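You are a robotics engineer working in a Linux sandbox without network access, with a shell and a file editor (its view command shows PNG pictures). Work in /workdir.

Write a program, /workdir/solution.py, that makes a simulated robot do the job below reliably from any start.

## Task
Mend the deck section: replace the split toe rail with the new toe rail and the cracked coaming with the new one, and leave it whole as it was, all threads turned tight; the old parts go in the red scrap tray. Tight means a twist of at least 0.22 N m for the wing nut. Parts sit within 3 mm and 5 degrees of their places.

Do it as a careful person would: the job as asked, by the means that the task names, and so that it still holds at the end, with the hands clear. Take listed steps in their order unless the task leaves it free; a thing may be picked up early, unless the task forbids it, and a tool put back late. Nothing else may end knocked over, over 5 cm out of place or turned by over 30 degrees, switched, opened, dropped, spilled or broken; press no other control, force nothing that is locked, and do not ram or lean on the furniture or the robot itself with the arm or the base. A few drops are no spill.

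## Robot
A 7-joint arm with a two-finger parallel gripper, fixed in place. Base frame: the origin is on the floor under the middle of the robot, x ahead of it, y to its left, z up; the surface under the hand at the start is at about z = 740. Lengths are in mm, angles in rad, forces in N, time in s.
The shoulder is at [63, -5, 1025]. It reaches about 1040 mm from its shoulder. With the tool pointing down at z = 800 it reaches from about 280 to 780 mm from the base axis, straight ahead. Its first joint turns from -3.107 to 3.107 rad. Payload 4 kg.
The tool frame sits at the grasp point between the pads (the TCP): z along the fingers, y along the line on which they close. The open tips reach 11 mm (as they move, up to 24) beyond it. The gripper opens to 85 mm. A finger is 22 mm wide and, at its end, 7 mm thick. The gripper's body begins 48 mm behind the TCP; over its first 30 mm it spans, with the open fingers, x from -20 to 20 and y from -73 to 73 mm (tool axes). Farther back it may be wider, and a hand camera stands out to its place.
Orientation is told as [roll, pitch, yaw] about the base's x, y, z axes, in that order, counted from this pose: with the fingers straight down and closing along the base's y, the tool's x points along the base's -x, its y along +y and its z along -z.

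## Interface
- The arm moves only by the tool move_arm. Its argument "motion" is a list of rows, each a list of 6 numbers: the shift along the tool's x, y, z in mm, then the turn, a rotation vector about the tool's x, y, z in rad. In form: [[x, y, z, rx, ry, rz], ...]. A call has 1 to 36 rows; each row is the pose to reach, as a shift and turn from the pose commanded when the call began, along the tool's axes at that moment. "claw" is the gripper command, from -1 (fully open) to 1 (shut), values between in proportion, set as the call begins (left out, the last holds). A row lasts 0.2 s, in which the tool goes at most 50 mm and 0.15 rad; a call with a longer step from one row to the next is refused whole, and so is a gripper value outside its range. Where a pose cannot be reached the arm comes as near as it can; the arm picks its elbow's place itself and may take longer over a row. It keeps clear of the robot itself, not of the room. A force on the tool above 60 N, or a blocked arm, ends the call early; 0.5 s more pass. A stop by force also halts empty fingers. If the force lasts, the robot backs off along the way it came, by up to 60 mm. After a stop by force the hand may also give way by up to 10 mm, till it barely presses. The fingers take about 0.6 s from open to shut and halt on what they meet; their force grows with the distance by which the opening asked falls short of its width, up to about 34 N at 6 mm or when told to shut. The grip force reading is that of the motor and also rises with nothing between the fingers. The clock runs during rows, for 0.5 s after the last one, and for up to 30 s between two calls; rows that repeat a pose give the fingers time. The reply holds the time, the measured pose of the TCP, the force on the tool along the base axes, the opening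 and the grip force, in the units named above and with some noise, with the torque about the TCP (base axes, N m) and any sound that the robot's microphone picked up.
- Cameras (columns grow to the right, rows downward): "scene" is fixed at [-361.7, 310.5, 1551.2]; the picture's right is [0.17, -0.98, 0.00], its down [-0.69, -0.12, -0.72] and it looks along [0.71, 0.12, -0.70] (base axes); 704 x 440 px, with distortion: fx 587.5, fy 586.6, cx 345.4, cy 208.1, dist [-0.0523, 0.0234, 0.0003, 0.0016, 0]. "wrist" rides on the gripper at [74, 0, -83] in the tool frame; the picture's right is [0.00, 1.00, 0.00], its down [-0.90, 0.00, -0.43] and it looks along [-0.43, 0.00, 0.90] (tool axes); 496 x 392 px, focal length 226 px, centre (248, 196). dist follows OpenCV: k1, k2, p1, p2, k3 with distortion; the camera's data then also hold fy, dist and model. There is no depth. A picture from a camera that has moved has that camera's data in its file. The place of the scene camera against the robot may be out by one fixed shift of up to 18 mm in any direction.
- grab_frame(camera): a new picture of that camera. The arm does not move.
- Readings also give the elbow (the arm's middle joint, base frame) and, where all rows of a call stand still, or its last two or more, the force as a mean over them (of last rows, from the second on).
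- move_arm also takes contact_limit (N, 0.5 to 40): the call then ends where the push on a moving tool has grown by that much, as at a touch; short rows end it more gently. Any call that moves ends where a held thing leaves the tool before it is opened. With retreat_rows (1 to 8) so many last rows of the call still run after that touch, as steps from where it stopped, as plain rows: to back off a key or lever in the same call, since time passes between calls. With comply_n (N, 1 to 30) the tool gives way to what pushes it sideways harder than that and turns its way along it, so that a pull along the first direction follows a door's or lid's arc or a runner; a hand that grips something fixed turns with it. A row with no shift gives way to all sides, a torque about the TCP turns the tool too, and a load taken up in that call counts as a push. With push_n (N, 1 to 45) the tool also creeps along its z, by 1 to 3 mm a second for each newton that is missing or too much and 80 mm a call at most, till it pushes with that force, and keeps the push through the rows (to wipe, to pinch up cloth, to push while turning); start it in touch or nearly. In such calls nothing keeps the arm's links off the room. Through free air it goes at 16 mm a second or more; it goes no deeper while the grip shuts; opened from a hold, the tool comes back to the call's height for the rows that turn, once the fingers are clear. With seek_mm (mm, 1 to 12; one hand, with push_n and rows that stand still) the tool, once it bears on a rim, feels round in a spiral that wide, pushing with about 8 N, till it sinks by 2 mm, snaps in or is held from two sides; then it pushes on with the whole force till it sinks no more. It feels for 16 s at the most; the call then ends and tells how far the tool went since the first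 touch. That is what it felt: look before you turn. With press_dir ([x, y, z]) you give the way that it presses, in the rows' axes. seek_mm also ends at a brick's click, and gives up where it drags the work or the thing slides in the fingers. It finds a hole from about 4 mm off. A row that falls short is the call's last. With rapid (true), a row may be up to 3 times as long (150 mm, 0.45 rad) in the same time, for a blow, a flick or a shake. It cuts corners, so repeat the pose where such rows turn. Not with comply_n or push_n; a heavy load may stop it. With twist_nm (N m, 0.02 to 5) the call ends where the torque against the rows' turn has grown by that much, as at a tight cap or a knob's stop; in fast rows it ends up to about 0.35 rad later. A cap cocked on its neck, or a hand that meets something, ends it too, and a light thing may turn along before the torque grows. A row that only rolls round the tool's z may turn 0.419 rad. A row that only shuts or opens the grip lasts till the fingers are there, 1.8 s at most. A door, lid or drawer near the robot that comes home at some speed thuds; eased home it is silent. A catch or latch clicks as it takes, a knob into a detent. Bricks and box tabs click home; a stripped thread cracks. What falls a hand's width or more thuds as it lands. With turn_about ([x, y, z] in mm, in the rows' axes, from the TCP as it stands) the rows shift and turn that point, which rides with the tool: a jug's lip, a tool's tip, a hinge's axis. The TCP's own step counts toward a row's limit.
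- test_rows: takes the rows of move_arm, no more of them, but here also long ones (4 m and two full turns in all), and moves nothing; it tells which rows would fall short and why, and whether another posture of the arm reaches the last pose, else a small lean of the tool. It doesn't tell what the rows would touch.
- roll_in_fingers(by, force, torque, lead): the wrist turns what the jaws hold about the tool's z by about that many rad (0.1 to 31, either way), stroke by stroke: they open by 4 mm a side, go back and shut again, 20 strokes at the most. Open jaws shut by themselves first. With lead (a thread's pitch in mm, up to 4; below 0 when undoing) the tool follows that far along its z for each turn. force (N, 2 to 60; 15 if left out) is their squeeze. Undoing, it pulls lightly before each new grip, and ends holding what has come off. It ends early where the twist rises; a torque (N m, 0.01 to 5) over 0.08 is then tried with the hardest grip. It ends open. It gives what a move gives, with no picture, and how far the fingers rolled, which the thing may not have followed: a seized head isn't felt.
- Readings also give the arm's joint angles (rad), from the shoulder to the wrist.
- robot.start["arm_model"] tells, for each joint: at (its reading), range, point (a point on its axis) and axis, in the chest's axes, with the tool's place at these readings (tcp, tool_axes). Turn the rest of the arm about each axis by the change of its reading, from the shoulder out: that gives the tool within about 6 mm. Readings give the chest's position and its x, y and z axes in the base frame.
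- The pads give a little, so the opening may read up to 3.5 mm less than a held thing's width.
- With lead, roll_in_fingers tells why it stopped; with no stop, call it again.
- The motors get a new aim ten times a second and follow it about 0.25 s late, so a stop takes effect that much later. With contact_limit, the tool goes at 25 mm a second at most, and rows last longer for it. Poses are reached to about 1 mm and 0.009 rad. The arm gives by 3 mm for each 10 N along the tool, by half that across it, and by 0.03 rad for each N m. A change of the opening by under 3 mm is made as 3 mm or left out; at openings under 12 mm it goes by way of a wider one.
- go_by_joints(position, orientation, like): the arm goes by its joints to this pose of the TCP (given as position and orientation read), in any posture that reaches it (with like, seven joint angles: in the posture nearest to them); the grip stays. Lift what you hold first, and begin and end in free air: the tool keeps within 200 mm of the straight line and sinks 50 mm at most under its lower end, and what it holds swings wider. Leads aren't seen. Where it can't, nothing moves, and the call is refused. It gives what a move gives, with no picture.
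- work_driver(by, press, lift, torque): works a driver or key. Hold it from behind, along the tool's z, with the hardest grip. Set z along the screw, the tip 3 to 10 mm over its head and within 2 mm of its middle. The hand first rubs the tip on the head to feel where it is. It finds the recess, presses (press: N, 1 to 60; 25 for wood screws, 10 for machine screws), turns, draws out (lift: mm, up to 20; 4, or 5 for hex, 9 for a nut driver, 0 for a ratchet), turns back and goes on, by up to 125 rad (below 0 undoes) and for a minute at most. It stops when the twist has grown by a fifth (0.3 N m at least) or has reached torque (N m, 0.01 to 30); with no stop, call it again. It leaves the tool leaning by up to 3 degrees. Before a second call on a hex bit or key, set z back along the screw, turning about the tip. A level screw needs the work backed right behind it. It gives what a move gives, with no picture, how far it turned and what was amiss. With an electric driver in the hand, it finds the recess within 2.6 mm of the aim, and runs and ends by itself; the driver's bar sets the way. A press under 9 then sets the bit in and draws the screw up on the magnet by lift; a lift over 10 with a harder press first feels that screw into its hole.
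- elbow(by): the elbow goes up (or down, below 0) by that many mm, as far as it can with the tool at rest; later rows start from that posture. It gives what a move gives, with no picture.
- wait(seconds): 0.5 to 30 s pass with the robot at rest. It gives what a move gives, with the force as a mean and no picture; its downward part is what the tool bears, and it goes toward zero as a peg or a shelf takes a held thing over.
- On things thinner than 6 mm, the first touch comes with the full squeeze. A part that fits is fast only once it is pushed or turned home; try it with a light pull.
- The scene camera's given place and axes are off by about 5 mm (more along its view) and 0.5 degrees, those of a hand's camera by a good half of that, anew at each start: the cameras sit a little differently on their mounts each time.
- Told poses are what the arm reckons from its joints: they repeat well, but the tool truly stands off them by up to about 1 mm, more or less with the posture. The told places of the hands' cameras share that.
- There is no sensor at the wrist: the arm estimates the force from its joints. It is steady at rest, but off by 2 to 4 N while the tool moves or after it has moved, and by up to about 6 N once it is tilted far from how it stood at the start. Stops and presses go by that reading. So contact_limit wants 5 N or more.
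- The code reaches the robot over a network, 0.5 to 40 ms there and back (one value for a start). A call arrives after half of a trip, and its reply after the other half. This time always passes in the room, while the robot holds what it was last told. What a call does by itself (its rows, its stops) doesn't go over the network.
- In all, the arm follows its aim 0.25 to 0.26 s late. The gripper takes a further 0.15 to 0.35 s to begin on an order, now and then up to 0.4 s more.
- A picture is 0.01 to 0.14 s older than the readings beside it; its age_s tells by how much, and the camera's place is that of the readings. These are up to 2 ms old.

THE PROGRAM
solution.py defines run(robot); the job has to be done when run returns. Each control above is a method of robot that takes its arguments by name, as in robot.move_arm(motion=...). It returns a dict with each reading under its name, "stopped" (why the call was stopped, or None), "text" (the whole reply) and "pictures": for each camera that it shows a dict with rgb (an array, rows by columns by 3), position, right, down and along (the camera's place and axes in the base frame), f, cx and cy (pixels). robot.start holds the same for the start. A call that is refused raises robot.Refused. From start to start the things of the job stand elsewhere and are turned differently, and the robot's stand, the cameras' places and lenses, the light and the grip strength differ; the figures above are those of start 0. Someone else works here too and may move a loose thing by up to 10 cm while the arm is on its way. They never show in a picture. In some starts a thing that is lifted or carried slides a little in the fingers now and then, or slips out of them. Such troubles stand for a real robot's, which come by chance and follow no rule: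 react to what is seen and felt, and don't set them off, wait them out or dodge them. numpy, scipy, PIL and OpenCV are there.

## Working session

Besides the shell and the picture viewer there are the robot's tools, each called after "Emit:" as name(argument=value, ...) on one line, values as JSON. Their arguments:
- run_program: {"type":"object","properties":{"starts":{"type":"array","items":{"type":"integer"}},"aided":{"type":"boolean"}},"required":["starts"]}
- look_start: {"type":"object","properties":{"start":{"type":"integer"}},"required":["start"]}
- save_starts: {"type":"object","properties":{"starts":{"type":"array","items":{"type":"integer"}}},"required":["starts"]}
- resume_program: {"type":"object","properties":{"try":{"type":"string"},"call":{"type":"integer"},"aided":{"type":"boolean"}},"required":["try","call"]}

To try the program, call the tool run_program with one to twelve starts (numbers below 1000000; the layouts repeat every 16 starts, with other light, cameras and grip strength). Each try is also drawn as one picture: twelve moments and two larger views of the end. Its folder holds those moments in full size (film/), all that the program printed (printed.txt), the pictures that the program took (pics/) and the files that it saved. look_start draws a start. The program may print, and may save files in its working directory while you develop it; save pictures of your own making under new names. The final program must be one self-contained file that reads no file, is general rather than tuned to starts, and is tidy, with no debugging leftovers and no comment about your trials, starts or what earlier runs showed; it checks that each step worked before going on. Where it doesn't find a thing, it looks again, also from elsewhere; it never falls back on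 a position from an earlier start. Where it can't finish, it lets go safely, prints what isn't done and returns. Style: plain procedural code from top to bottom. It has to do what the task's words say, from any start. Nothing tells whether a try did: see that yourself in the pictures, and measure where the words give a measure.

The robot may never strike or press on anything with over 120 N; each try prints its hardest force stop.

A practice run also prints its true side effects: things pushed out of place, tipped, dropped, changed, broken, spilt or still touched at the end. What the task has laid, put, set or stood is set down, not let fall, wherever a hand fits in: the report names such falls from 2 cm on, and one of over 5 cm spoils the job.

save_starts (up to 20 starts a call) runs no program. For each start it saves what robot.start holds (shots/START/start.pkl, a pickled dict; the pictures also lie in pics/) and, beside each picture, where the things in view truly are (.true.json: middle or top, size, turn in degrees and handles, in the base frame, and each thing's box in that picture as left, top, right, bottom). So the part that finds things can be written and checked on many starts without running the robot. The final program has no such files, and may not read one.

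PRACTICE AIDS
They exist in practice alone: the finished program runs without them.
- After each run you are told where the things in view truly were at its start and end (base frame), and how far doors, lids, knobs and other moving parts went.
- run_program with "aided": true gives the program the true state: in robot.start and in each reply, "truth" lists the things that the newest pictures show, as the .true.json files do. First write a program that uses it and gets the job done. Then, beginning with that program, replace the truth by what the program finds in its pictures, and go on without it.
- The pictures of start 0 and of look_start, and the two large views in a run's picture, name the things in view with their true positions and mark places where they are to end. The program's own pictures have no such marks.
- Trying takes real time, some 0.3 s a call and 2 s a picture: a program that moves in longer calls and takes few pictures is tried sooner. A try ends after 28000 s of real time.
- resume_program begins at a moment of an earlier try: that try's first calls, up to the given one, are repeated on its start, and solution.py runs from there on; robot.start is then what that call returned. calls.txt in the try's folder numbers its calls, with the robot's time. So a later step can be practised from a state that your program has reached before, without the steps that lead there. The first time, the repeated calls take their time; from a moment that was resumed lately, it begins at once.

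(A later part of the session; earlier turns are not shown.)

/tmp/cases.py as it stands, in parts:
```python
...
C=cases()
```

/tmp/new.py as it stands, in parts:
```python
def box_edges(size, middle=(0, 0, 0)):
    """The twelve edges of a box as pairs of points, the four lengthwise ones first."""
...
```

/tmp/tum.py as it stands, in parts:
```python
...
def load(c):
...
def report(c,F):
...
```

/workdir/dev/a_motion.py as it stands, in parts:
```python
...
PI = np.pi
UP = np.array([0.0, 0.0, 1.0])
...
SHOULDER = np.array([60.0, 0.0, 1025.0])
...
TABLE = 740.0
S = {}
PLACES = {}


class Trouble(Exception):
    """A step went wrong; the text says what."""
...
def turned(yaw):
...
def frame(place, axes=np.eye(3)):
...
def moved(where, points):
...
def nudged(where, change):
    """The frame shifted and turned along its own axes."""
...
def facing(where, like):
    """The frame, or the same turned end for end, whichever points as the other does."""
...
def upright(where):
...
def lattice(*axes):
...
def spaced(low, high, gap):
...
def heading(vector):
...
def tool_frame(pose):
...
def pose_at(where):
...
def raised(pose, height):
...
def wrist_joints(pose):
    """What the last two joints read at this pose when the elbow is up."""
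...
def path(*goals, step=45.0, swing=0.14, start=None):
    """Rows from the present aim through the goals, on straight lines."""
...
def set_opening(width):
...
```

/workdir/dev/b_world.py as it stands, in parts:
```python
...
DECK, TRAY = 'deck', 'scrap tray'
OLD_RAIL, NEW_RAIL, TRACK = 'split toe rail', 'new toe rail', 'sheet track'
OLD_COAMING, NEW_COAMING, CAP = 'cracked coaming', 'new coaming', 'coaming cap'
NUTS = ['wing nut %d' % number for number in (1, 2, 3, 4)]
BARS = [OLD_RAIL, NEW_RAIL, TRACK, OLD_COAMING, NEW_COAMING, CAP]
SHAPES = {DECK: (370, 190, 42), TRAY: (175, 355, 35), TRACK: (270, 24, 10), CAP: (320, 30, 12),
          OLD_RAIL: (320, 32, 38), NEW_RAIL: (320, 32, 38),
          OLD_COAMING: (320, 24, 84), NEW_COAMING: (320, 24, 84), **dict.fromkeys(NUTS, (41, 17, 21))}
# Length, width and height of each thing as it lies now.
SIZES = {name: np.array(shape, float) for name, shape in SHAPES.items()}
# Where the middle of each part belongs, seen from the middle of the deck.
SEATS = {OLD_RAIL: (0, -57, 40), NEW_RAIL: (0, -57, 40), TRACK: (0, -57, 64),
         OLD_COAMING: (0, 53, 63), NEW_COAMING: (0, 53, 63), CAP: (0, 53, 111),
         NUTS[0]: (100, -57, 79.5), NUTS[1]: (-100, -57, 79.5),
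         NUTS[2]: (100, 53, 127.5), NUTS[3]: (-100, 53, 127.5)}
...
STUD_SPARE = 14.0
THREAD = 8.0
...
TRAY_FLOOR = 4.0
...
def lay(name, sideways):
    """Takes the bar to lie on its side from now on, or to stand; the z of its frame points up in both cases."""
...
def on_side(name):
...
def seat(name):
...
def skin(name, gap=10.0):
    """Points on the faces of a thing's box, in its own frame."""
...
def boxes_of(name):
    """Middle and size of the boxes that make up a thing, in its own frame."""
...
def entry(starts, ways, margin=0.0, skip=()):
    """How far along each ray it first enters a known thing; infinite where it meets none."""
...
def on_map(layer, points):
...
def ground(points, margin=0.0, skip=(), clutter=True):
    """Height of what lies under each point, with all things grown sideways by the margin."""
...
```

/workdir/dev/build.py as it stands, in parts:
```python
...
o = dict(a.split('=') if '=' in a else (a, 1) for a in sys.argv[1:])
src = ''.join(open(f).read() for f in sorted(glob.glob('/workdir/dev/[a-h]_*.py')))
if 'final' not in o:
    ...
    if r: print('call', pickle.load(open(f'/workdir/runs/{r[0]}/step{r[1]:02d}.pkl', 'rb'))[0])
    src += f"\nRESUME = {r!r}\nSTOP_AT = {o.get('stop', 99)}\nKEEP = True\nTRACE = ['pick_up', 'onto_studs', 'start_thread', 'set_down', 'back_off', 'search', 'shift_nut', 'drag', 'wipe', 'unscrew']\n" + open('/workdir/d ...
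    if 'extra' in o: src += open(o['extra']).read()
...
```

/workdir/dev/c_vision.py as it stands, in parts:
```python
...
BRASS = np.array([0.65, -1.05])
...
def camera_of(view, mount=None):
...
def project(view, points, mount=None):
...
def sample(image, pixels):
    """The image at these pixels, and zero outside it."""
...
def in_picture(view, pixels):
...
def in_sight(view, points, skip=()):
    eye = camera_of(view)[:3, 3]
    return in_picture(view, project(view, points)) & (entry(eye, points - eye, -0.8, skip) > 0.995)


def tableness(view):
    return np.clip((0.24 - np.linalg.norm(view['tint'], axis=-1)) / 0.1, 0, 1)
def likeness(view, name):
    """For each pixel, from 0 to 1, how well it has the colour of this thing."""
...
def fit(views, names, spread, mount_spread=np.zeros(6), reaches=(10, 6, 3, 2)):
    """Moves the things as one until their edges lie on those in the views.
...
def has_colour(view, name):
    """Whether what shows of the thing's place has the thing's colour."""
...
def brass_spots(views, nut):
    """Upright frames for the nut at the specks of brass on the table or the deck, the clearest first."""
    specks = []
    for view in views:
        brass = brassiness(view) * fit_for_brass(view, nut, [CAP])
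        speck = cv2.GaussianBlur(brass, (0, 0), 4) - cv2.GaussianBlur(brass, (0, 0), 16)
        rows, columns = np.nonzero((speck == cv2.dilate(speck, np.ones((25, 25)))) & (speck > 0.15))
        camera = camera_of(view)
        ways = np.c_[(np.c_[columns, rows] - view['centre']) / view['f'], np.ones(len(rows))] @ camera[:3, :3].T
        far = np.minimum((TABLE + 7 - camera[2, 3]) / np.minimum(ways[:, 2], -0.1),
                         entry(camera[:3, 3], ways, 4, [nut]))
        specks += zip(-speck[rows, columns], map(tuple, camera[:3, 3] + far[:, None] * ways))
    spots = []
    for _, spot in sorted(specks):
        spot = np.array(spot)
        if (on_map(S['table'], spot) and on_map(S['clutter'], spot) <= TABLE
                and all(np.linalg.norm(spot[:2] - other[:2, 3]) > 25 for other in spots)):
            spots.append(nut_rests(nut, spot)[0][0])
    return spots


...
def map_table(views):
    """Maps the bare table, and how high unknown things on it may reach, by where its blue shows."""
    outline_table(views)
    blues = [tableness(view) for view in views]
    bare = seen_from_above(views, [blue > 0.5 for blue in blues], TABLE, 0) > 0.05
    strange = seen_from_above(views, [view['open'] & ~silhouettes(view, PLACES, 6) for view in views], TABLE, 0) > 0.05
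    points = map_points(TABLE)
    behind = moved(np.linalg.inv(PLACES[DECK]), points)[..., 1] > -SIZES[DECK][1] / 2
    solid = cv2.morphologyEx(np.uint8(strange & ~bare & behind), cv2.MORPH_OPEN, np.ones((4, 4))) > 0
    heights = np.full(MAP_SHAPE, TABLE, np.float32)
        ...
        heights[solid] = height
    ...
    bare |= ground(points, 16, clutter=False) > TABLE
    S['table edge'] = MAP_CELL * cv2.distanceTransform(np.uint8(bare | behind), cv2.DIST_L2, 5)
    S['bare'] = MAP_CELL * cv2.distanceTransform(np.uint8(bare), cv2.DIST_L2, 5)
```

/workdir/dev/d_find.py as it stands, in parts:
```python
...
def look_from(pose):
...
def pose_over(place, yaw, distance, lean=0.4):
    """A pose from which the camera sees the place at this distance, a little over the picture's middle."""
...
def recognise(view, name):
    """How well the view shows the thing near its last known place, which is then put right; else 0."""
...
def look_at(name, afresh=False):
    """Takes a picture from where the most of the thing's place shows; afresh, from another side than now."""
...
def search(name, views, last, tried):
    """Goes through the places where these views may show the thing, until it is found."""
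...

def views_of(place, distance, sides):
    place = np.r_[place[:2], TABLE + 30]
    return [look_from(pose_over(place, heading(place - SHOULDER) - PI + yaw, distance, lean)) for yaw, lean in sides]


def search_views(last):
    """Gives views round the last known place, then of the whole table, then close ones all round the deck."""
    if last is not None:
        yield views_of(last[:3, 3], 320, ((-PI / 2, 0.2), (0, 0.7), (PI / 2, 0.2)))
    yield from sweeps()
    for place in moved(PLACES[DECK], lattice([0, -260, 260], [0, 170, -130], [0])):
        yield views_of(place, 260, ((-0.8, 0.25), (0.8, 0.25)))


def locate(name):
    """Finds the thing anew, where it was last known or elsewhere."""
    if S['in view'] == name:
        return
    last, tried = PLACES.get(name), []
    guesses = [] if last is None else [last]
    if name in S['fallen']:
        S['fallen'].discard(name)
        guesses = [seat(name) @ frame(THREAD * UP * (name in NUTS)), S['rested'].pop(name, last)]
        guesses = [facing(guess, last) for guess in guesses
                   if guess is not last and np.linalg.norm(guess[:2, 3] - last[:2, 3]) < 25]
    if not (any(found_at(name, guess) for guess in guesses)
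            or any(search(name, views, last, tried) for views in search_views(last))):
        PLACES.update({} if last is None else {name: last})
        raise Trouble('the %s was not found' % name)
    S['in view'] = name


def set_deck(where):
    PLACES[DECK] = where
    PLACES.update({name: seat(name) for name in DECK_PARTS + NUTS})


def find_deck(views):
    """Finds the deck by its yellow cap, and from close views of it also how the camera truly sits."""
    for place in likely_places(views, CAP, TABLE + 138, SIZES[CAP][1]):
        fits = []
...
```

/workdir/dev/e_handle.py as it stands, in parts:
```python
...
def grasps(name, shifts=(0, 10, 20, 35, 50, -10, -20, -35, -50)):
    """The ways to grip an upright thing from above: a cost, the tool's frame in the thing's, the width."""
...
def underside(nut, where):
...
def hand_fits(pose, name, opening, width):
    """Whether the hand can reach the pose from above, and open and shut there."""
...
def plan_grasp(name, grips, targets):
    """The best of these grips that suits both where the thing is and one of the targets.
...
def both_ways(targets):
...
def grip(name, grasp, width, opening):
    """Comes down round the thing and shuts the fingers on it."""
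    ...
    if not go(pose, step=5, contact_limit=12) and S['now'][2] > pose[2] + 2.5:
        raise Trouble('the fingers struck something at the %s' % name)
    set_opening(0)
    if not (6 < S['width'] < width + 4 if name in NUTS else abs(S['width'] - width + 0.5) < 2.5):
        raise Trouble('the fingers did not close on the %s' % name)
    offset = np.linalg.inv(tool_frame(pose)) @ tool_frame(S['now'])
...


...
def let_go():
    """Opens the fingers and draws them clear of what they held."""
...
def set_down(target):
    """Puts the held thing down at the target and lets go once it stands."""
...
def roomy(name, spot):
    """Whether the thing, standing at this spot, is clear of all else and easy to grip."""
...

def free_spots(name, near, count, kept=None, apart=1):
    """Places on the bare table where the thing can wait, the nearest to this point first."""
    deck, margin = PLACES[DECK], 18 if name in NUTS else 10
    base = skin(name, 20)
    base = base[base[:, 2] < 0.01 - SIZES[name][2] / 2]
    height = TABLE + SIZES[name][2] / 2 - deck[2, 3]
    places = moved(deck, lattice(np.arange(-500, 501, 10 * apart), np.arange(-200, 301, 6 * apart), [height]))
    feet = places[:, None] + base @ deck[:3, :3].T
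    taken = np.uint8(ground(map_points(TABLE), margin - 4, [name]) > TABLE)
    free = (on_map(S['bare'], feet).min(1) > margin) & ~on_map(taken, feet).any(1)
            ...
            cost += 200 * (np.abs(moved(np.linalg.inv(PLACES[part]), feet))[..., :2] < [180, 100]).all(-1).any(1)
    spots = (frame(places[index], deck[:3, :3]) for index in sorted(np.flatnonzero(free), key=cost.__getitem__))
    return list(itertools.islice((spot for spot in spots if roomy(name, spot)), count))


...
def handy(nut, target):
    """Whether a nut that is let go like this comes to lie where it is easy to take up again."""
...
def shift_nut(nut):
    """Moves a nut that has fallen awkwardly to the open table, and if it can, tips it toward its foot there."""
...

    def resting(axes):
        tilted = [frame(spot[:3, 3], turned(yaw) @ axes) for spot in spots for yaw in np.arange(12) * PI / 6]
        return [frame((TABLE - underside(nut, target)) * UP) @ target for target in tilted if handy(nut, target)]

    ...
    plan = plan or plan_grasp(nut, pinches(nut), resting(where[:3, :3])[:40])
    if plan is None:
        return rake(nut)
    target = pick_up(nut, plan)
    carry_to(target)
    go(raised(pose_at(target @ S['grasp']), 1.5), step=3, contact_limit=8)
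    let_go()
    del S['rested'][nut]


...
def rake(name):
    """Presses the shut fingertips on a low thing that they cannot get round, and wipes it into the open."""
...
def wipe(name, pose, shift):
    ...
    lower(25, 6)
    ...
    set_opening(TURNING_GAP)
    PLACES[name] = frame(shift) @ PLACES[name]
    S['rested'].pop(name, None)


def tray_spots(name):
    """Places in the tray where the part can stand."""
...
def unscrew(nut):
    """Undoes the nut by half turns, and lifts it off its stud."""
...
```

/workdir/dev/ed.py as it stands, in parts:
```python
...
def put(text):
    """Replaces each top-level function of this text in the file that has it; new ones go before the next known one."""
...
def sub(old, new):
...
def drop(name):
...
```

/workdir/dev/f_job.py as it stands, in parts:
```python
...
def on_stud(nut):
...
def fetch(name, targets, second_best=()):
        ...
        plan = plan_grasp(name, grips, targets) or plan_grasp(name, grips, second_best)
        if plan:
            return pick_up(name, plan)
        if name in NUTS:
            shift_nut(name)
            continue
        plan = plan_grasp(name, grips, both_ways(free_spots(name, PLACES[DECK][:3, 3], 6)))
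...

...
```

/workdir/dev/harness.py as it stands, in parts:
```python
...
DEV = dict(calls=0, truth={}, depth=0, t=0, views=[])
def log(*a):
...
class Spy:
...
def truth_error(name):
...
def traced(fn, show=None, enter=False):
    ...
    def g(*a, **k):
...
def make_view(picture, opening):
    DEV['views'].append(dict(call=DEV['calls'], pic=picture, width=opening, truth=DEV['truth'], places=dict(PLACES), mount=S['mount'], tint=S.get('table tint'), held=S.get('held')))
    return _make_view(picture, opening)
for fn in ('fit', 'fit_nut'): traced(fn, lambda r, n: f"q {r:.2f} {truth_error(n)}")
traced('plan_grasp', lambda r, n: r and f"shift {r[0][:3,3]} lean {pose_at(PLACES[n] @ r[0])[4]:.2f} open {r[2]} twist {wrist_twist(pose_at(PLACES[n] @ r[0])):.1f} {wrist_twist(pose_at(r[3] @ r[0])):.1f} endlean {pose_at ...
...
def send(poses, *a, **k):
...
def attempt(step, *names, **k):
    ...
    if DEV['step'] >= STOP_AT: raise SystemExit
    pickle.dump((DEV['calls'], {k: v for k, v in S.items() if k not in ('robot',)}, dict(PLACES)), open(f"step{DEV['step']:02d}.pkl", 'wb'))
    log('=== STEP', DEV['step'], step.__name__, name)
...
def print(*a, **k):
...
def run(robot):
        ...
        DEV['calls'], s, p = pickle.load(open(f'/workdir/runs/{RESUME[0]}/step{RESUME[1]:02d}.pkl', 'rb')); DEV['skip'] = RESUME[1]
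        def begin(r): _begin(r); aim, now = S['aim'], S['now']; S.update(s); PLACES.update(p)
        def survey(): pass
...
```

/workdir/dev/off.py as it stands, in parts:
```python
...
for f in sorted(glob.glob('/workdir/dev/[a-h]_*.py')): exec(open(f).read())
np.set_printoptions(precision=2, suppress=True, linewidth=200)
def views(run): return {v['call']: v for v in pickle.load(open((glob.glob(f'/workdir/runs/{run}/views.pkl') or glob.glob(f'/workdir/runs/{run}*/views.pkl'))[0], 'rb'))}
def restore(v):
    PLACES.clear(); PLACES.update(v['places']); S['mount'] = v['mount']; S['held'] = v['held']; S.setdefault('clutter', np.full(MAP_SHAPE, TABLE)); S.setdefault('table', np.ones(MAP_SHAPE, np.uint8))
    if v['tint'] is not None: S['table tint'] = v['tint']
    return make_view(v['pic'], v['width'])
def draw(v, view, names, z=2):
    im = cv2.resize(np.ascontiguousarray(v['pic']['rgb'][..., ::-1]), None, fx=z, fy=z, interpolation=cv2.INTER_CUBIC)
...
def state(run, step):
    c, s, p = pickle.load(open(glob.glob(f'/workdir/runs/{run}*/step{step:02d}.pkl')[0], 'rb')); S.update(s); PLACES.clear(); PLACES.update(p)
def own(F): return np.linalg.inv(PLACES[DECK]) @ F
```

View /tmp/m.png

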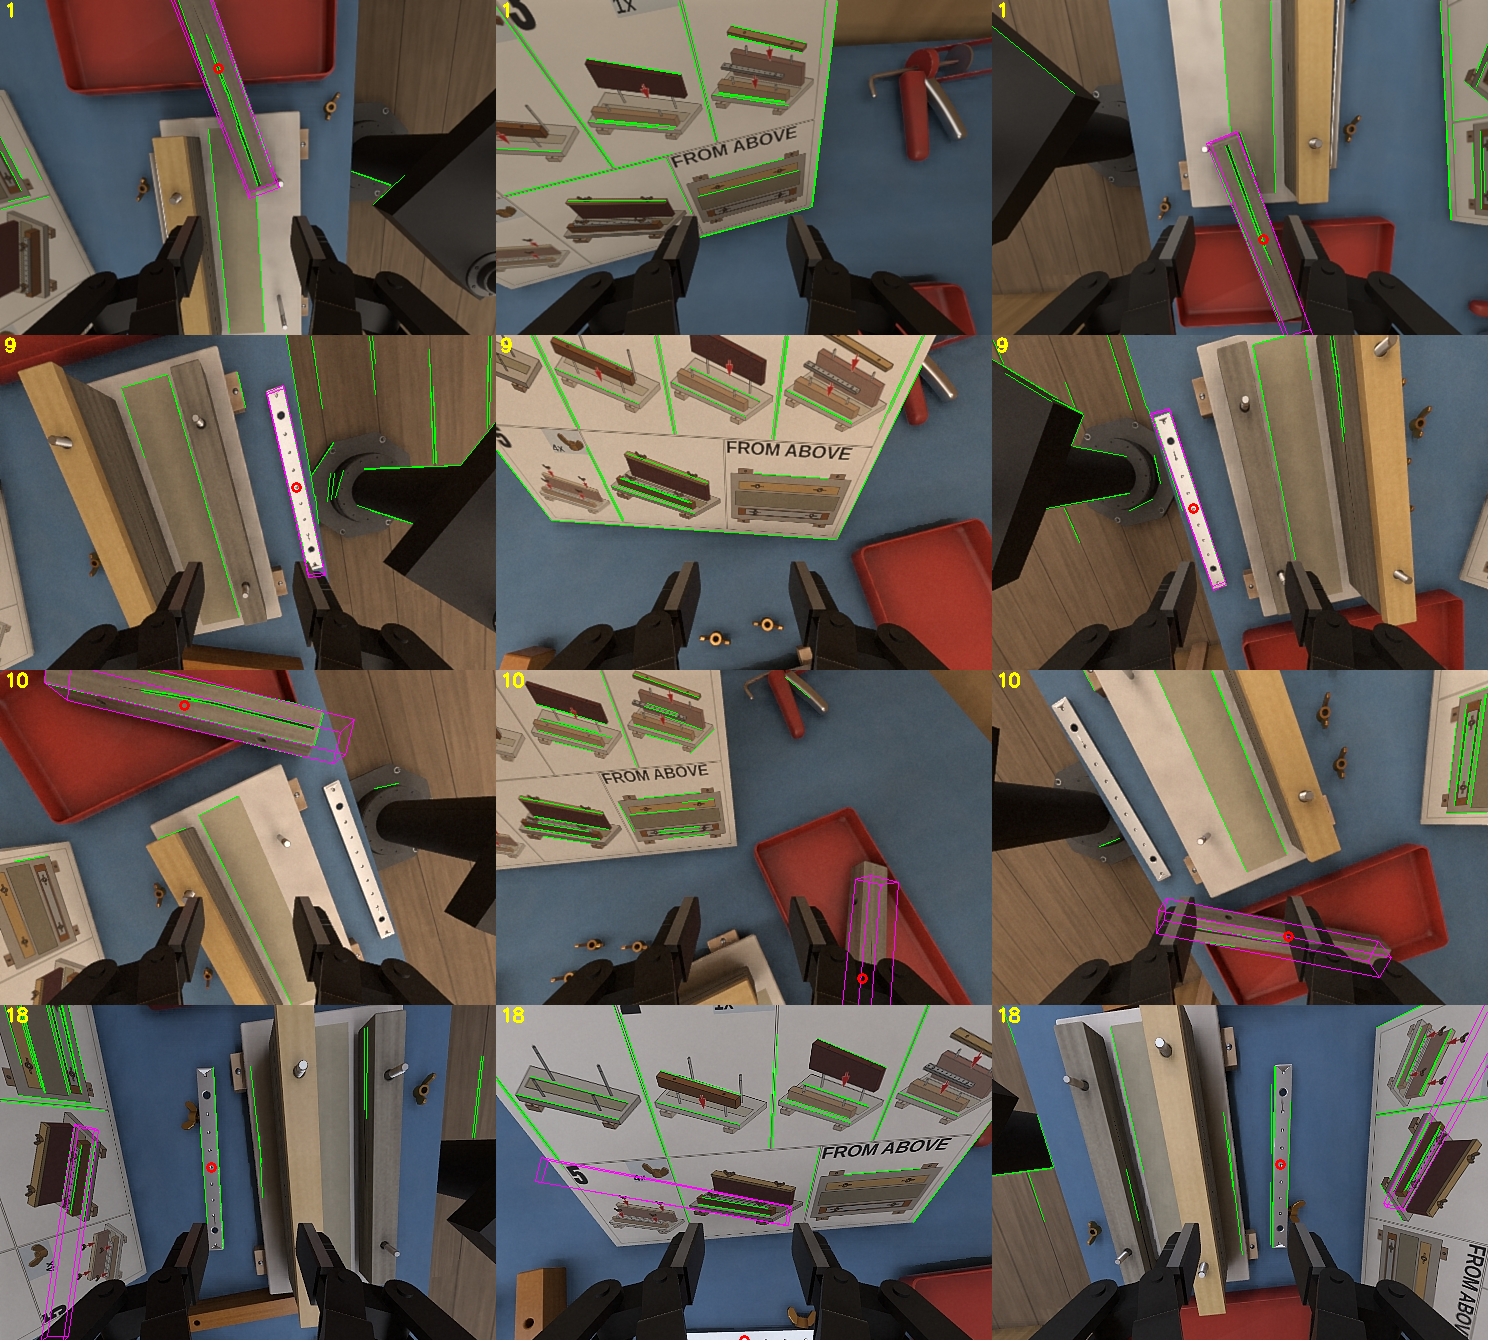

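```bash
cd /workdir; cat > /tmp/e.py <<'E'
import sys; sys.path.insert(0,'/workdir/dev')
from ed import *
put('''def box_edges(middle, size):
    """The twelve edges of a box, as pairs of points."""
    corners = middle + lattice(*[(-h, h) for h in np.array(size) / 2])
    return corners[np.array([(i, i + bit) for bit in (4, 2, 1) for i in range(8) if not i & bit])]


def rays(view, pixels):
    """The ways from the camera through these pixels."""
    local = (pixels - view['centre']) / view['f']
    return np.concatenate([local, np.ones_like(local[..., :1])], -1) @ camera_of(view)[:3, :3].T


def at_height(view, pixels, height):
    """The points at this height that lie on these pixels."""
    eye, ways = camera_of(view)[:3, 3], rays(view, pixels)
    return eye + ways * ((height - eye[2]) / np.minimum(ways[..., 2], -0.1))[..., None]


def covered(view, edges, lines, slack):
    """For each of these edges in space and each line in the view, how much of the line lies on the edge."""
    first, last = np.moveaxis(project(view, edges).astype(np.float32), -2, 0)
    length = np.linalg.norm(last - first, axis=-1, keepdims=True) + 1e-6
    along = (last - first) / length
    on, off = ([way @ ends.T - (way * first).sum(-1, keepdims=True) for ends in (lines[:, 0], lines[:, 1])]
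               for way in (along, along[..., ::-1] * np.float32([1, -1])))
    return (np.abs(on[1].clip(0, length) - on[0].clip(0, length))
            * np.maximum(0, 1 - (off[0] ** 2 + off[1] ** 2) / (2 * slack ** 2)))


def strange_lines(view, name, near):
    """The longest straight lines near this point that border on the thing's colour and edge no known thing."""
    found = [cv2.createLineSegmentDetector().detect(np.uint8(15 * view['image'][..., i]))[0] for i in (0, 2)]
    lines = np.float32([line for part in found if part is not None for line in part]).reshape(-1, 2, 2)
    run = lines[:, 1] - lines[:, 0]
    length = np.linalg.norm(run, axis=1)
    points = lines[:, :1] + np.linspace(0.1, 0.9, 7)[:, None] * run[:, None]
    aside = 3 * (run[:, ::-1] * [1, -1] / length[:, None])[:, None]
    colour = np.maximum(*[sample(likeness(view, name), points + side * aside).mean(1) for side in (-1, 1)])
    known = np.vstack([moved(PLACES[other], box_edges(*box))
                       for other in set(PLACES) - {name} for box in boxes_of(other)])
    middles = at_height(view, points[:, 3], TABLE + 30)
    length *= ((colour > 0.5) & in_picture(view, points).all(1) & (on_map(S['clutter'], middles) < TABLE + 50)
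               & (np.linalg.norm((middles - near)[:, :2], axis=1) < 330)
               & (covered(view, known, lines, 3).max(0) < 0.5 * length))
    return lines[[index for index in np.argsort(-length)[:30] if length[index] > 16]]


def guesses_along(view, lines, name, chance, count=12000):
    """Random middles and attitudes for the bar, each with an upper edge on one of these lines."""
    weights = ((lines[:, 1] - lines[:, 0]).astype(float) ** 2).sum(1)
    leaning = chance.random(count) < 0.5
    slope = (leaning * chance.normal(0, 20, count))[:, None] * [-1, 1]
    ends = at_height(view, chance.choice(lines, count, p=weights / weights.sum()),
                     TABLE + chance.triangular(5, 10, 190, (count, 1)) + slope)
    run = ends[:, 1] - ends[:, 0]
    span = np.linalg.norm(run, axis=1)
    roll = chance.integers(2, size=count) * PI / 2 + leaning * chance.normal(0, 0.25, count)
    turns = Rotation.from_euler('xyz', np.c_[roll, -np.arcsin(run[:, 2] / span), heading(run.T)])
    half, rising = np.array(SHAPES[name]) / 2, turns.as_matrix()[:, 2, 1:]
    level = np.abs(rising) < np.abs(rising).max(1, keepdims=True)
    sides = np.where(level, chance.choice([-1, 1], (count, 1)), np.sign(rising))
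    within = np.c_[chance.uniform(-1, 1, count) * np.maximum(half[0] - span / 2, 0), sides * half[1:]]
    return ends.mean(1) - turns.apply(within), turns


def tumbled_places(views, name, near, count=6):
    """Frames in any attitude in which the bar's edges lie on the most lines that nothing else accounts for."""
    seen = [(view, lines) for view in views for lines in [strange_lines(view, name, near)] if len(lines)]
    chance, edges, places = np.random.default_rng(0), box_edges(0, SHAPES[name]), []
    if not seen:
        return places

    def score(middles, turns, slack):
        points = middles[:, None, None] + np.einsum('nij,ekj->neki', turns.as_matrix(), edges)
        return (sum(np.sqrt(covered(view, points, lines, slack).max(1).sum(1)) for view, lines in seen)
                * (points[..., 2].min((1, 2)) > TABLE - 8) * on_map(S['table'], middles))

    middles, turns = zip(*[guesses_along(view, lines, name, chance) for view, lines in seen])
    middles, turns = np.vstack(middles), Rotation.concatenate(turns)
    scores = score(middles, turns, 5)
    while len(places) < count and scores.max() > 0:
        middle, turn = middles[scores.argmax()], turns[int(scores.argmax())]
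        scores[(np.abs(turn.inv().apply(middles - middle)) < [60, 12, 12]).all(1)] = 0
        for size in 0.8 ** np.arange(10):
            trials = np.r_[np.zeros((1, 6)), size * chance.normal(0, [12, 3, 3, 0.2, 0.03, 0.03], (100, 6))]
            shifted, tipped = middle + turn.apply(trials[:, :3]), turn * Rotation.from_rotvec(trials[:, 3:])
            best = int(score(shifted, tipped, 1.5 + 3 * size).argmax())
            middle, turn = shifted[best], tipped[best]
        places.append(frame(middle, turn.as_matrix()))
    return places


def fit_tumbled(views, name, near):
    """Puts the bar, standing, on its side or leaning, where it best fits the views; tells how well that is."""
    fits = [(0, 0, on_side(name), PLACES[name])]
    for place, quarter, level in itertools.product(tumbled_places(views, name, near), (0, 1), (True, False)):
        quarters = round(np.arctan2(place[2, 1], place[2, 2]) / (PI / 2))
        lay(name, (quarters + quarter) % 2)
        PLACES[name] = nudged(place, [0, 0, 0, -quarters * PI / 2, 0, 0])
        if level:
            height = ground(place[None, :3, 3], 0, [name], False)[0] + SIZES[name][2] / 2
            PLACES[name] = frame(np.r_[place[:2, 3], height], turned(heading(place[:, 0])))
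        quality = fit(views, [name], [10, 4, 0, 0, 0, 0.03] if level else [10, 4, 4, 0.1, 0.03, 0.03],
                      reaches=(8, 5, 3, 2)) * any(has_colour(view, name) for view in views)
        fits.append((quality + 0.06 * level, len(fits), on_side(name), PLACES[name]))
    quality, _, sideways, PLACES[name] = max(fits)
    lay(name, sideways)
    return quality


def brassiness(view):
    """For each pixel, from 0 to 1, how far it stands out from its surroundings toward brass."""
    coded = np.clip(128 + 80 * view['tint'], 0, 255).astype(np.uint8)
    around = (np.dstack([cv2.medianBlur(coded[..., i].copy(), 51) for i in (0, 1)]) - 128.0) / 80
    toward = BRASS - around
    share = ((view['tint'] - around) * toward).sum(-1) / np.maximum((toward ** 2).sum(-1), 0.15)
    return np.clip((share - 0.08) / 0.5, 0, 1)


def views_of(place, distance, sides):
    place = np.r_[place[:2], TABLE + 30]
    return [look_from(pose_over(place, heading(place - SHOULDER) - PI + yaw, distance, lean)) for yaw, lean in sides]
''')
drop('views_of')
put('''def views_of(place, distance, sides):
    place = np.r_[place[:2], TABLE + 30]
    return [look_from(pose_over(place, heading(place - SHOULDER) - PI + yaw, distance, lean)) for yaw, lean in sides]


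def found_tumbled(name):
    """Looks from all sides at the place of a bar that has fallen, and tells whether it lies round there."""
    set_opening(85)
    views, last = [], PLACES[name]
    for yaws in ((-2.3, -0.8, 0.8, 2.3), (1.55, 0, -1.55)):
        near = PLACES[name][:3, 3]
        views += views_of(near, 350, [(yaw, -0.15) for yaw in yaws])
        quality = fit_tumbled(views, name, near)
        PLACES[name] = facing(PLACES[name], last)
        if quality > 0.85:
            break
    S['match'] = quality
    return quality > 0.6


def found_at(name, place):
    """Looks closely at this place, from two sides if in doubt, and tells whether the thing is there."""
    PLACES[name] = place
    if name in BARS and name in S['fallen']:
        return found_tumbled(name)
    S['match'] = first = recognise(look_at(name), name)
    if first > 0.62 or (name in NUTS and not first):
        return first > 0
    S['match'] = recognise(look_at(name, afresh=True), name)
    return S['match'] > 0.56 or (name in BARS and first > 0)


def locate(name):
    """Finds the thing anew, where it was last known or elsewhere."""
    if S['in view'] == name:
        return
    last, tried = PLACES.get(name), []
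    guesses = [] if last is None else [last]
    if name in S['fallen']:
        rested = S['rested'].pop(name, last)
        if name in NUTS:
            guesses = [facing(guess, last) for guess in (seat(name) @ frame(THREAD * UP), rested)
                       if guess is not last and np.linalg.norm(guess[:2, 3] - last[:2, 3]) < 25]
    if not (any(found_at(name, guess) for guess in guesses)
            or any(search(name, views, last, tried) for views in search_views(last))):
        PLACES.update({} if last is None else {name: last})
        S['fallen'].add(name)
        raise Trouble('the %s was not found' % name)
    S['fallen'].discard(name)
    S['in view'] = name


def stand_up(name):
    """Tips a bar that lies on its side so far that it settles on its foot; tells whether there was a way."""
    _, width, height = SIZES[name]
    grips = [(cost, frame(14 * UP) @ grasp, width) for cost, grasp, _ in grasps(name, (0, 20, -20)) if cost < 5]
    spots = both_ways([spot for turn in np.arange(6) * PI / 6
                       for spot in free_spots(name, PLACES[name][:3, 3], 10, apart=5, turn=turn)])
    roll = np.arctan2(width, height) + 0.2
    rise = (width * np.sin(roll) + height * np.cos(roll) - height) / 2 + 6
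    plan = plan_grasp(name, grips, [nudged(spot, [0, 0, rise, side * roll, 0, 0])
                                    for spot in spots for side in (-1, 1)])
    if plan:
        release_at(pick_up(name, plan))
        S['fallen'].add(name)
    return bool(plan)


def release_at(target):
    """Brings the held thing to just over the table, and lets it settle there by itself."""
    name = S['held']
    carry_to(target)
    go(pose_at(target @ S['grasp']), step=3, contact_limit=8)
    let_go()
    del S['rested'][name]


def drag(name):
    """Slides a bar along the table to where it can be lifted, by whatever part of it the fingers get at."""
    where, points = PLACES[name], skin(name, 14)
    grips = [(grasp, width, width + spare) for _, grasp, width in
             sorted(grasps(name, range(-150, 151, 25)), key=lambda option: option[0]) for spare in (24, 12)
             if hand_fits(pose_at(where @ grasp), name, width + spare, width)][:40:4]
    moves = lattice(np.arange(-180, 181, 30), np.arange(-120, 121, 15), [0], [0], [0], np.arange(-3, 4) * 0.2)
    for move in sorted(moves, key=lambda move: np.linalg.norm(move * [1, 1, 0, 0, 0, 250]))[1:]:
        goal = nudged(where, move)
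        if grips and on_map(S['bare'], moved(goal, points)).min() > 10 and roomy(name, goal):
            for grasp, width, opening in grips:
                poses = path(pose_at(goal @ grasp), start=pose_at(where @ grasp), step=12, swing=0.05)
                swept = np.array([moved(tool_frame(pose) @ np.linalg.inv(grasp), points) for pose in poses])
                if (ground(swept, -1, [name]).max() <= TABLE
                        and all(hand_fits(pose, name, opening, width) for pose in poses)):
                    grip(name, grasp, width, opening)
                    go(raised(pose_at(goal @ S['grasp']), 1), step=8, contact_limit=15)
                    return let_go()
    rake(name)


def fetch(name, targets, second_best=()):
    """Finds the thing and picks it up for one of the targets, first moving it to where that can be done."""
    for _ in range(6):
        if name not in S['screwed']:
            locate(name)
        if name in NUTS and on_stud(name):
            unscrew(name)
            return targets[0]
        grips = grasps(name) if name in BARS or upright(PLACES[name]) else []
        if on_side(name) and name not in (OLD_RAIL, OLD_COAMING):
            if stand_up(name):
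                continue
        else:
            plan = plan_grasp(name, grips, targets) or plan_grasp(name, grips, second_best)
            if plan:
                return pick_up(name, plan)
        if name in NUTS:
            shift_nut(name)
            continue
        plan = plan_grasp(name, grips, both_ways(free_spots(name, PLACES[DECK][:3, 3], 6)))
        if plan:
            set_down(pick_up(name, plan))
        else:
            drag(name)
    raise Trouble('the %s does not come to lie where it can be gripped' % name)
''')
sub('''        return [frame((TABLE - underside(nut, target)) * UP) @ target for target in tilted if handy(nut, target)]''',
    '''        return [frame((TABLE + 1.5 - underside(nut, target)) * UP) @ target
                for target in tilted if handy(nut, target)]''')
sub('''    if plan is None:
        return rake(nut)
    target = pick_up(nut, plan)
    carry_to(target)
    go(raised(pose_at(target @ S['grasp']), 1.5), step=3, contact_limit=8)
    let_go()
    del S['rested'][nut]
''','''    if plan:
        release_at(pick_up(nut, plan))
    else:
        rake(nut)
''')
sub('''def free_spots(name, near, count, kept=None, apart=1):''','''def free_spots(name, near, count, kept=None, apart=1, turn=0.0):''')
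sub('''    feet = places[:, None] + base @ deck[:3, :3].T
''','''    axes = deck[:3, :3] @ turned(turn)
    feet = places[:, None] + base @ axes.T
''')
sub("spots = (frame(places[index], deck[:3, :3]) for","spots = (frame(places[index], axes) for")
sub('''        camera = camera_of(view)
        ways = np.c_[(np.c_[columns, rows] - view['centre']) / view['f'], np.ones(len(rows))] @ camera[:3, :3].T
        far = np.minimum((TABLE + 7 - camera[2, 3]) / np.minimum(ways[:, 2], -0.1),
                         entry(camera[:3, 3], ways, 4, [nut]))
        specks += zip(-speck[rows, columns], map(tuple, camera[:3, 3] + far[:, None] * ways))
''','''        eye = camera_of(view)[:3, 3]
        ways = at_height(view, np.c_[columns, rows], TABLE + 7) - eye
        far = np.minimum(1, entry(eye, ways, 4, [nut]))
        specks += zip(-speck[rows, columns], map(tuple, eye + far[:, None] * ways))
''')
drop('rays')
put('''def at_height(view, pixels, height):
    """The points at this height that lie on these pixels."""
    camera, local = camera_of(view), (pixels - view['centre']) / view['f']
    ways = np.concatenate([local, np.ones_like(local[..., :1])], -1) @ camera[:3, :3].T
    return camera[:3, 3] + ways * ((height - camera[2, 3]) / np.minimum(ways[..., 2], -0.1))[..., None]
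''')
sub('''    PLACES.clear()
    S.clear()
''','''    PLACES.clear()
    SIZES.update({name: np.array(shape, float) for name, shape in SHAPES.items()})
    S.clear()
''')
sub('''# Length, width and height of each thing as it lies now.
SIZES = {name: np.array(shape, float) for name, shape in SHAPES.items()}
''','')
sub('''S = {}
PLACES = {}
''','''# What is known as the job goes on: the state of the robot, and each thing's frame and size as it lies.
S, PLACES, SIZES = {}, {}, {}
''')
sub('''        raise Trouble('the fingers struck something at the %s' % name)
    set_opening(0)
    if not (6 < S['width'] < width + 4 if name in NUTS else abs(S['width'] - width + 0.5) < 2.5):
        raise''','''        S['fallen'] |= {name} & set(BARS)
        raise Trouble('the fingers struck something at the %s' % name)
    set_opening(0)
    if not (6 < S['width'] < width + 4 if name in NUTS else abs(S['width'] - width + 0.5) < 2.5):
        S['fallen'] |= {name} & set(BARS)
        raise''')
E
python /tmp/e.py; grep -n "^def views_of" dev/*.py; sed -i 's/^np.set_printoptions(precision=2/SIZES.update({name: np.array(shape, float) for name, shape in SHAPES.items()})\nnp.set_printoptions(precision=2/' dev/off.py
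python - <<'E'
s=open('/workdir/dev/harness.py').read()
s=s.replace("places=dict(PLACES), mount","places=dict(PLACES), sizes=dict(SIZES), mount")
s=s.replace("for fn in ('fit', 'fit_nut'): traced(fn, lambda r, n: f\"q {r:.2f} {truth_error(n)}\")","""_fit = fit
for fn in ('fit', 'fit_nut'): traced(fn, lambda r, n: f"q {r:.2f} {truth_error(n)}")
_fit_tumbled = fit_tumbled
def fit_tumbled(views, name, near):
    global fit
    t0 = time.process_time(); keep, fit = fit, _fit
    try: r = _fit_tumbled(views, name, near)
    finally: fit = keep
    log('NOTE tumbled', name, len(views), f"Q {r:.2f} side {on_side(name)} {truth_error(name)} {time.process_time() - t0:.0f}s"); return r""")
s=s.replace("{k: v for k, v in S.items() if k not in ('robot',)}, dict(PLACES))","{**{k: v for k, v in S.items() if k not in ('robot',)}, 'sizes': dict(SIZES)}, dict(PLACES))")
s=s.replace("S.update(s); PLACES.update(p)","S.update(s); PLACES.update(p); SIZES.update(s.get('sizes', {}))")
open('/workdir/dev/harness.py','w').write(s)
s=open('/workdir/dev/off.py').read()
s=s.replace("S['held'] = v['held'];","S['held'] = v['held']; SIZES.update(v.get('sizes', {}));").replace("S.update(s); PLACES.clear()","S.update(s); SIZES.update(s.get('sizes', {})); PLACES.clear()")
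open('/workdir/dev/off.py','w').write(s)
s=open('/workdir/dev/build.py').read()
s=s.replace("'drag', 'wipe'","'drag', 'stand_up', 'wipe'")
open('/workdir/dev/build.py','w').write(s)
E
cat > /tmp/x4.py <<'E'

_carry_to = carry_to
def carry_to(target):
    global go
    name = S['held']
    key = (name, DEV.get('step'))
    if name not in DROPS or key in DEV.setdefault('done', set()): return _carry_to(target)
    DEV['done'].add(key)
    rng = np.random.default_rng(int(abs(PLACES[TRAY][0,3]*1000)) + DEV['step'])
    _go = go
    def go(*goals, step=45.0, **k):
        rows = path(*goals, step=step); n = max(1, int(len(rows) * rng.uniform(0.1, 0.95)))
        send(rows[:n]); S['held'] = None; S['fallen'].add(name)
        send((rows[n:] + [rows[-1]] * 2)[:2], opening=S['width'] + 8); raise Trouble('TESTDROP ' + name)
    try: return _carry_to(target)
    finally: go = _go
DROPS = [TRACK, OLD_RAIL, NEW_RAIL]
_steps = steps
def steps():
    for s in list(_steps())[:6]: yield s
E
python dev/build.py extra=/tmp/x4.py; python - <<'E'
exec(open('/tmp/tum.py').read())
for i in (1,9,10,18,20):
    c=C[i]; vs=load(c); name=c['name']; PLACES[name]=c['last']; t0=time.time()
    S.update({k:v for k,v in pickle.load(open(f'/workdir/runs/030_start{c["run"]}/step01.pkl','rb'))[1].items() if k in ('clutter','bare','table edge')})
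    q=fit_tumbled(vs,name,c['last'][:3,3]); print(i,q,report(c,PLACES[name]),time.time()-t0)
pick_up=lambda n,p:print('plan',pose_at(PLACES[n]@p[0]),own(p[3])[:3,3],pose_at(p[3]@p[0]),p[1:3]); release_at=lambda t:0; S['fallen']=set()
t0=time.time(); print(stand_up(name),time.time()-t0)
E
```

```text
dev/d_find.py:142:def views_of(place, distance, sides):
1 0.8688524590163934 err [ 0.21 -0.56  3.97] tilt 86/87 1.7755506038665771
9 1.0475 err [-0.86  0.54  0.  ] tilt 0/0 1.1932263374328613
10 0.8933333333333333 err [-1.7  1.4 -0.8] tilt 82/81 1.672579050064087
18 1.028944099378882 err [1.   0.14 0.  ] tilt 0/0 1.6255743503570557
20 1.027032967032967 err [ 1.88 -0.64  0.  ] tilt 90/90 1.072967767715454
False 2.3139472007751465
```

```bash
cd /workdir; cat > /tmp/t.py <<'E'
exec(open('/tmp/tum.py').read())
pick_up=lambda n,p:print('  plan',pose_at(PLACES[n]@p[0]),own(p[3])[:3,3],pose_at(p[3]@p[0]),p[1:3], np.array(wrist_joints(pose_at(p[3]@p[0])))); release_at=lambda t:0
for i in (0,11,14,20):
    c=C[i]; vs=load(c); name=c['name']; PLACES[name]=c['last']; t0=time.time()
    S.update({k:v for k,v in pickle.load(open(f'/workdir/runs/030_start{c["run"]}/step01.pkl','rb'))[1].items() if k in ('clutter','bare','table edge')})
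    q=fit_tumbled(vs,name,c['last'][:3,3]); print(i,q,report(c,PLACES[name]),own(PLACES[name])[:3,3], np.degrees(heading(own(PLACES[name])[:,0])))
    S['fallen']=set()
    print('  grips ok',[(round(c_,1),round(g[0,3])) for c_,g,w in grasps(name,range(-150,151,25)) if hand_fits(pose_at(PLACES[name]@g),name,w+9,w)][:12])
    t0=time.time(); print('  ',stand_up(name),time.time()-t0)
E
python /tmp/t.py
```

```text
0 1.0525373134328357 err [ 1.25 -0.35  0.  ] tilt 90/90 [  8.43 120.58  -9.  ] -0.5196406758771799
  grips ok []
   False 2.3728771209716797
11 1.0372727272727273 err [-1.74 -0.83  0.  ] tilt 90/90 [-91.99 -13.22  37.  ] 174.12485577546227
  grips ok [(np.float64(120.2), 150), (np.float64(120.2), 150), (np.float64(120.5), 150), (np.float64(121.0), 150), (np.float64(121.6), 150), (np.float64(84.4), 125), (np.float64(84.5), 125), (np.float64(84.7), 125), (np.float64(85.2), 125), (np.float64(85.8), 125), (np.float64(55.1), 100), (np.float64(55.2), 100)]
   False 2.2121646404266357
14 0.9803921568627451 err [-2.02  2.76 -2.75] tilt 82/90 [-162.67  -44.76   34.58] -155.70012203463526
  grips ok [(np.float64(84.4), 125), (np.float64(84.5), 125), (np.float64(84.7), 125), (np.float64(85.2), 125), (np.float64(85.8), 125), (np.float64(55.1), 100), (np.float64(55.2), 100), (np.float64(55.4), 100), (np.float64(55.9), 100), (np.float64(56.5), 100), (np.float64(32.3), 75), (np.float64(32.4), 75)]
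  plan [383.93 428.55 822.86  -0.13   0.03  -0.36] [-500.    -50.      9.34] [130.52 666.51 783.29   1.07   0.    -1.31] (np.float64(38.0), np.float64(62.0)) [ 1.26 -0.72]
   True 2.1801555156707764
20 1.027032967032967 err [ 1.88 -0.64  0.  ] tilt 90/90 [-109.33    3.24   37.  ] 6.403428873818692
  grips ok [(np.float64(29.3), -75), (np.float64(52.1), -100), (np.float64(52.2), -100), (np.float64(81.4), -125), (np.float64(81.5), -125), (np.float64(81.7), -125), (np.float64(82.2), -125), (np.float64(82.8), -125), (np.float64(117.2), -150), (np.float64(117.2), -150), (np.float64(117.5), -150), (np.float64(118.0), -150)]
   False 2.2894704341888428
```

```bash
cd /workdir; cat > /tmp/e.py <<'E'
import sys; sys.path.insert(0,'/workdir/dev')
from ed import *
put('''def liftable(name, where):
    """Whether the bar would lie safely there, on the table or higher, and could be lifted by its middle."""
    floor = where[2, 3] - SIZES[name][2] / 2
    if floor < TABLE + 2:
        return on_map(S['bare'], moved(where, skin(name, 14))).min() > 10 and roomy(name, where)
    return (np.abs(ground(moved(where, lattice([-10, 10], [-8, 8], [0])), 0, [name]) - floor).max() < 4
            and any(hand_fits(pose_at(where @ grasp), name, width + 18, width)
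                    for cost, grasp, width in grasps(name, (0, 35, -35)) if cost < 12))


def drag(name):
    """Slides a bar to where it can be lifted, by whatever part of it the fingers get at."""
    where, points = PLACES[name], skin(name, 14)
    floor = where[2, 3] - SIZES[name][2] / 2
    grips = [(grasp, width, width + spare) for _, grasp, width in
             sorted(grasps(name, range(-150, 151, 25)), key=lambda option: option[0]) for spare in (24, 12)
             if hand_fits(pose_at(where @ grasp), name, width + spare, width)][:40:4]
    moves = lattice(np.arange(-180, 181, 30), np.arange(-120, 121, 15), [0], [0], [0], np.arange(-3, 4) * 0.2)
    for move in sorted(moves, key=lambda move: np.linalg.norm(move * [1, 1, 0, 0, 0, 250]))[1:] if grips else []:
        goal = nudged(where, move)
        if ground(moved(goal, points), 2, [name]).max() < floor + 4 and liftable(name, goal):
            for grasp, width, opening in grips:
                poses = path(pose_at(goal @ grasp), start=pose_at(where @ grasp), step=12, swing=0.05)
                swept = np.array([moved(tool_frame(pose) @ np.linalg.inv(grasp), points) for pose in poses])
                if (ground(swept, -1, [name]).max() < floor + 4
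                        and all(hand_fits(pose, name, opening, width) for pose in poses)):
                    grip(name, grasp, width, opening)
                    go(raised(pose_at(goal @ S['grasp']), 1), step=8, contact_limit=15)
                    let_go()
                    del S['rested'][name]
                    return
    rake(name)
''')
sub('''    PLACES[name] = frame(shift) @ PLACES[name]
''','''    PLACES[name] = frame(shift) @ PLACES[name]
    S['fallen'] |= {name} & set(BARS)
''')
E
python /tmp/e.py; cat > /tmp/t.py <<'E'
exec(open('/tmp/tum.py').read())
grip=lambda n,g,w,o:(print('  grip',g[:3,3],o),S.update(grasp=g,rested={n:0})); go=lambda p,**k:print('  to',own(tool_frame(p)@np.linalg.inv(S['grasp']))[:3,3]); let_go=lambda:0; wipe=lambda n,p,s:print('  wipe',p,s)
for i in (0,2,11,19,20,25):
    c=C[i]; vs=load(c); name=c['name']; PLACES[name]=c['last']; t0=time.time()
    S.update({k:v for k,v in pickle.load(open(f'/workdir/runs/030_start{c["run"]}/step01.pkl','rb'))[1].items() if k in ('clutter','bare','table edge')})
    q=fit_tumbled(vs,name,c['last'][:3,3]); print(i,round(q,2),report(c,PLACES[name]),own(PLACES[name])[:3,3], np.degrees(heading(own(PLACES[name])[:,0])))
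    print('  plan',bool(plan_grasp(name,grasps(name),tray_spots(name))))
    t0=time.time()
    try: drag(name)
    except Trouble as t: print(t)
    print('  ',time.time()-t0)
E
python /tmp/t.py; python dev/build.py extra=/tmp/x4.py
```

```text
0 1.05 err [ 1.25 -0.35  0.  ] tilt 90/90 [  8.43 120.58  -9.  ] -0.5196406758771799
  plan False
the fingers cannot get at the sheet track
   2.0678093433380127
2 1.03 err [-0.38  0.46  0.  ] tilt 0/0 [-102.58   -4.03   40.  ] -173.01037249125446
  plan False
  grip [75.  0. 16.] 56.0
  to [-100.75  -18.91   41.  ]
   0.6391482353210449
11 1.04 err [-1.74 -0.83  0.  ] tilt 90/90 [-91.99 -13.22  37.  ] 174.12485577546227
  plan False
  grip [100.   0.  13.] 62.0
  to [-96.59 -57.98  38.  ]
   1.072831392288208
19 1.05 err [-0.9  0.   0. ] tilt 0/0 [107.95 -17.83  40.  ] -144.4797087460892
  plan True
  grip [ 0.  0. 16.] 44.0
  to [116.66 -30.04  41.  ]
   0.4521796703338623
20 1.03 err [ 1.88 -0.64  0.  ] tilt 90/90 [-109.33    3.24   37.  ] 6.403428873818692
  plan False
  grip [-75.   0.  13.] 62.0
  to [-139.14   -0.1    38.  ]
   0.7991514205932617
25 0.98 err [-0.79 -0.35  0.  ] tilt 90/90 [291.88  39.58  -1.  ] 104.50446524777114
  plan True
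  grip [-0.  0. 13.] 62.0
  to [306.4   43.33   0.  ]
   0.47467851638793945
```

```bash
cd /workdir; cat > /tmp/e.py <<'E'
import sys; sys.path.insert(0,'/workdir/dev')
from ed import *
put('''def footprint(name, gap):
    """Points on the underside of a thing's box, in its own frame."""
    length, width, height = SIZES[name] / 2
    return lattice(spaced(-length, length, gap), spaced(-width, width, gap), [-height])


def boxes_of(name):
    """Middle and size of the boxes that make up a thing, in its own frame."""
    length, width, height = SIZES[name]
    if name == TRAY:
        return ([((0, 0, (TRAY_FLOOR - height) / 2), (length, width, TRAY_FLOOR))]
                + [((side * (length / 2 - 4), 0, 0), (6, width - 2, height)) for side in (-1, 1)]
                + [((0, side * (width / 2 - 4), 0), (length - 2, 6, height)) for side in (-1, 1)])
    boxes = [((0, 0, 0), SIZES[name])]
    if name == DECK:
        boxes += [((x, 0, -10), (46, 232, 22)) for x in (-130, 130)]
        for x, y, z in (SEATS[nut] for nut in NUTS):
            top = z - SIZES[NUTS[0]][2] / 2 + STUD_SPARE
            boxes.append(((x, y, top / 2), (8, 8, top)))
    return boxes
''')
sub('''    where, points = PLACES[name], skin(name, 14)
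    floor =''','''    where, points = PLACES[name], footprint(name, 6)
    floor =''')
sub('''    base = skin(name, 20)
    base = base[base[:, 2] < 0.01 - SIZES[name][2] / 2]
''','')
sub("feet = places[:, None] + base @ axes.T","feet = places[:, None] + footprint(name, 20) @ axes.T")
E
python /tmp/e.py; python /tmp/t.py | sed -n 8,11p; python dev/build.py extra=/tmp/x4.py; cat /tmp/f.sh
```

```text
  to [-100.75  -18.91   41.  ]
   0.6346461772918701
11 1.04 err [-1.74 -0.83  0.  ] tilt 90/90 [-91.99 -13.22  37.  ] 174.12485577546227
  plan False
python dev/lg.py $1 $2 $3 | grep -v "torque\|None\|free_spots\|> \|unscrew" | sed 's/wing nut /n/g; s/plan_grasp/PLAN/; s/fit_nut//; s/shift \[[^]]*\]//'
```

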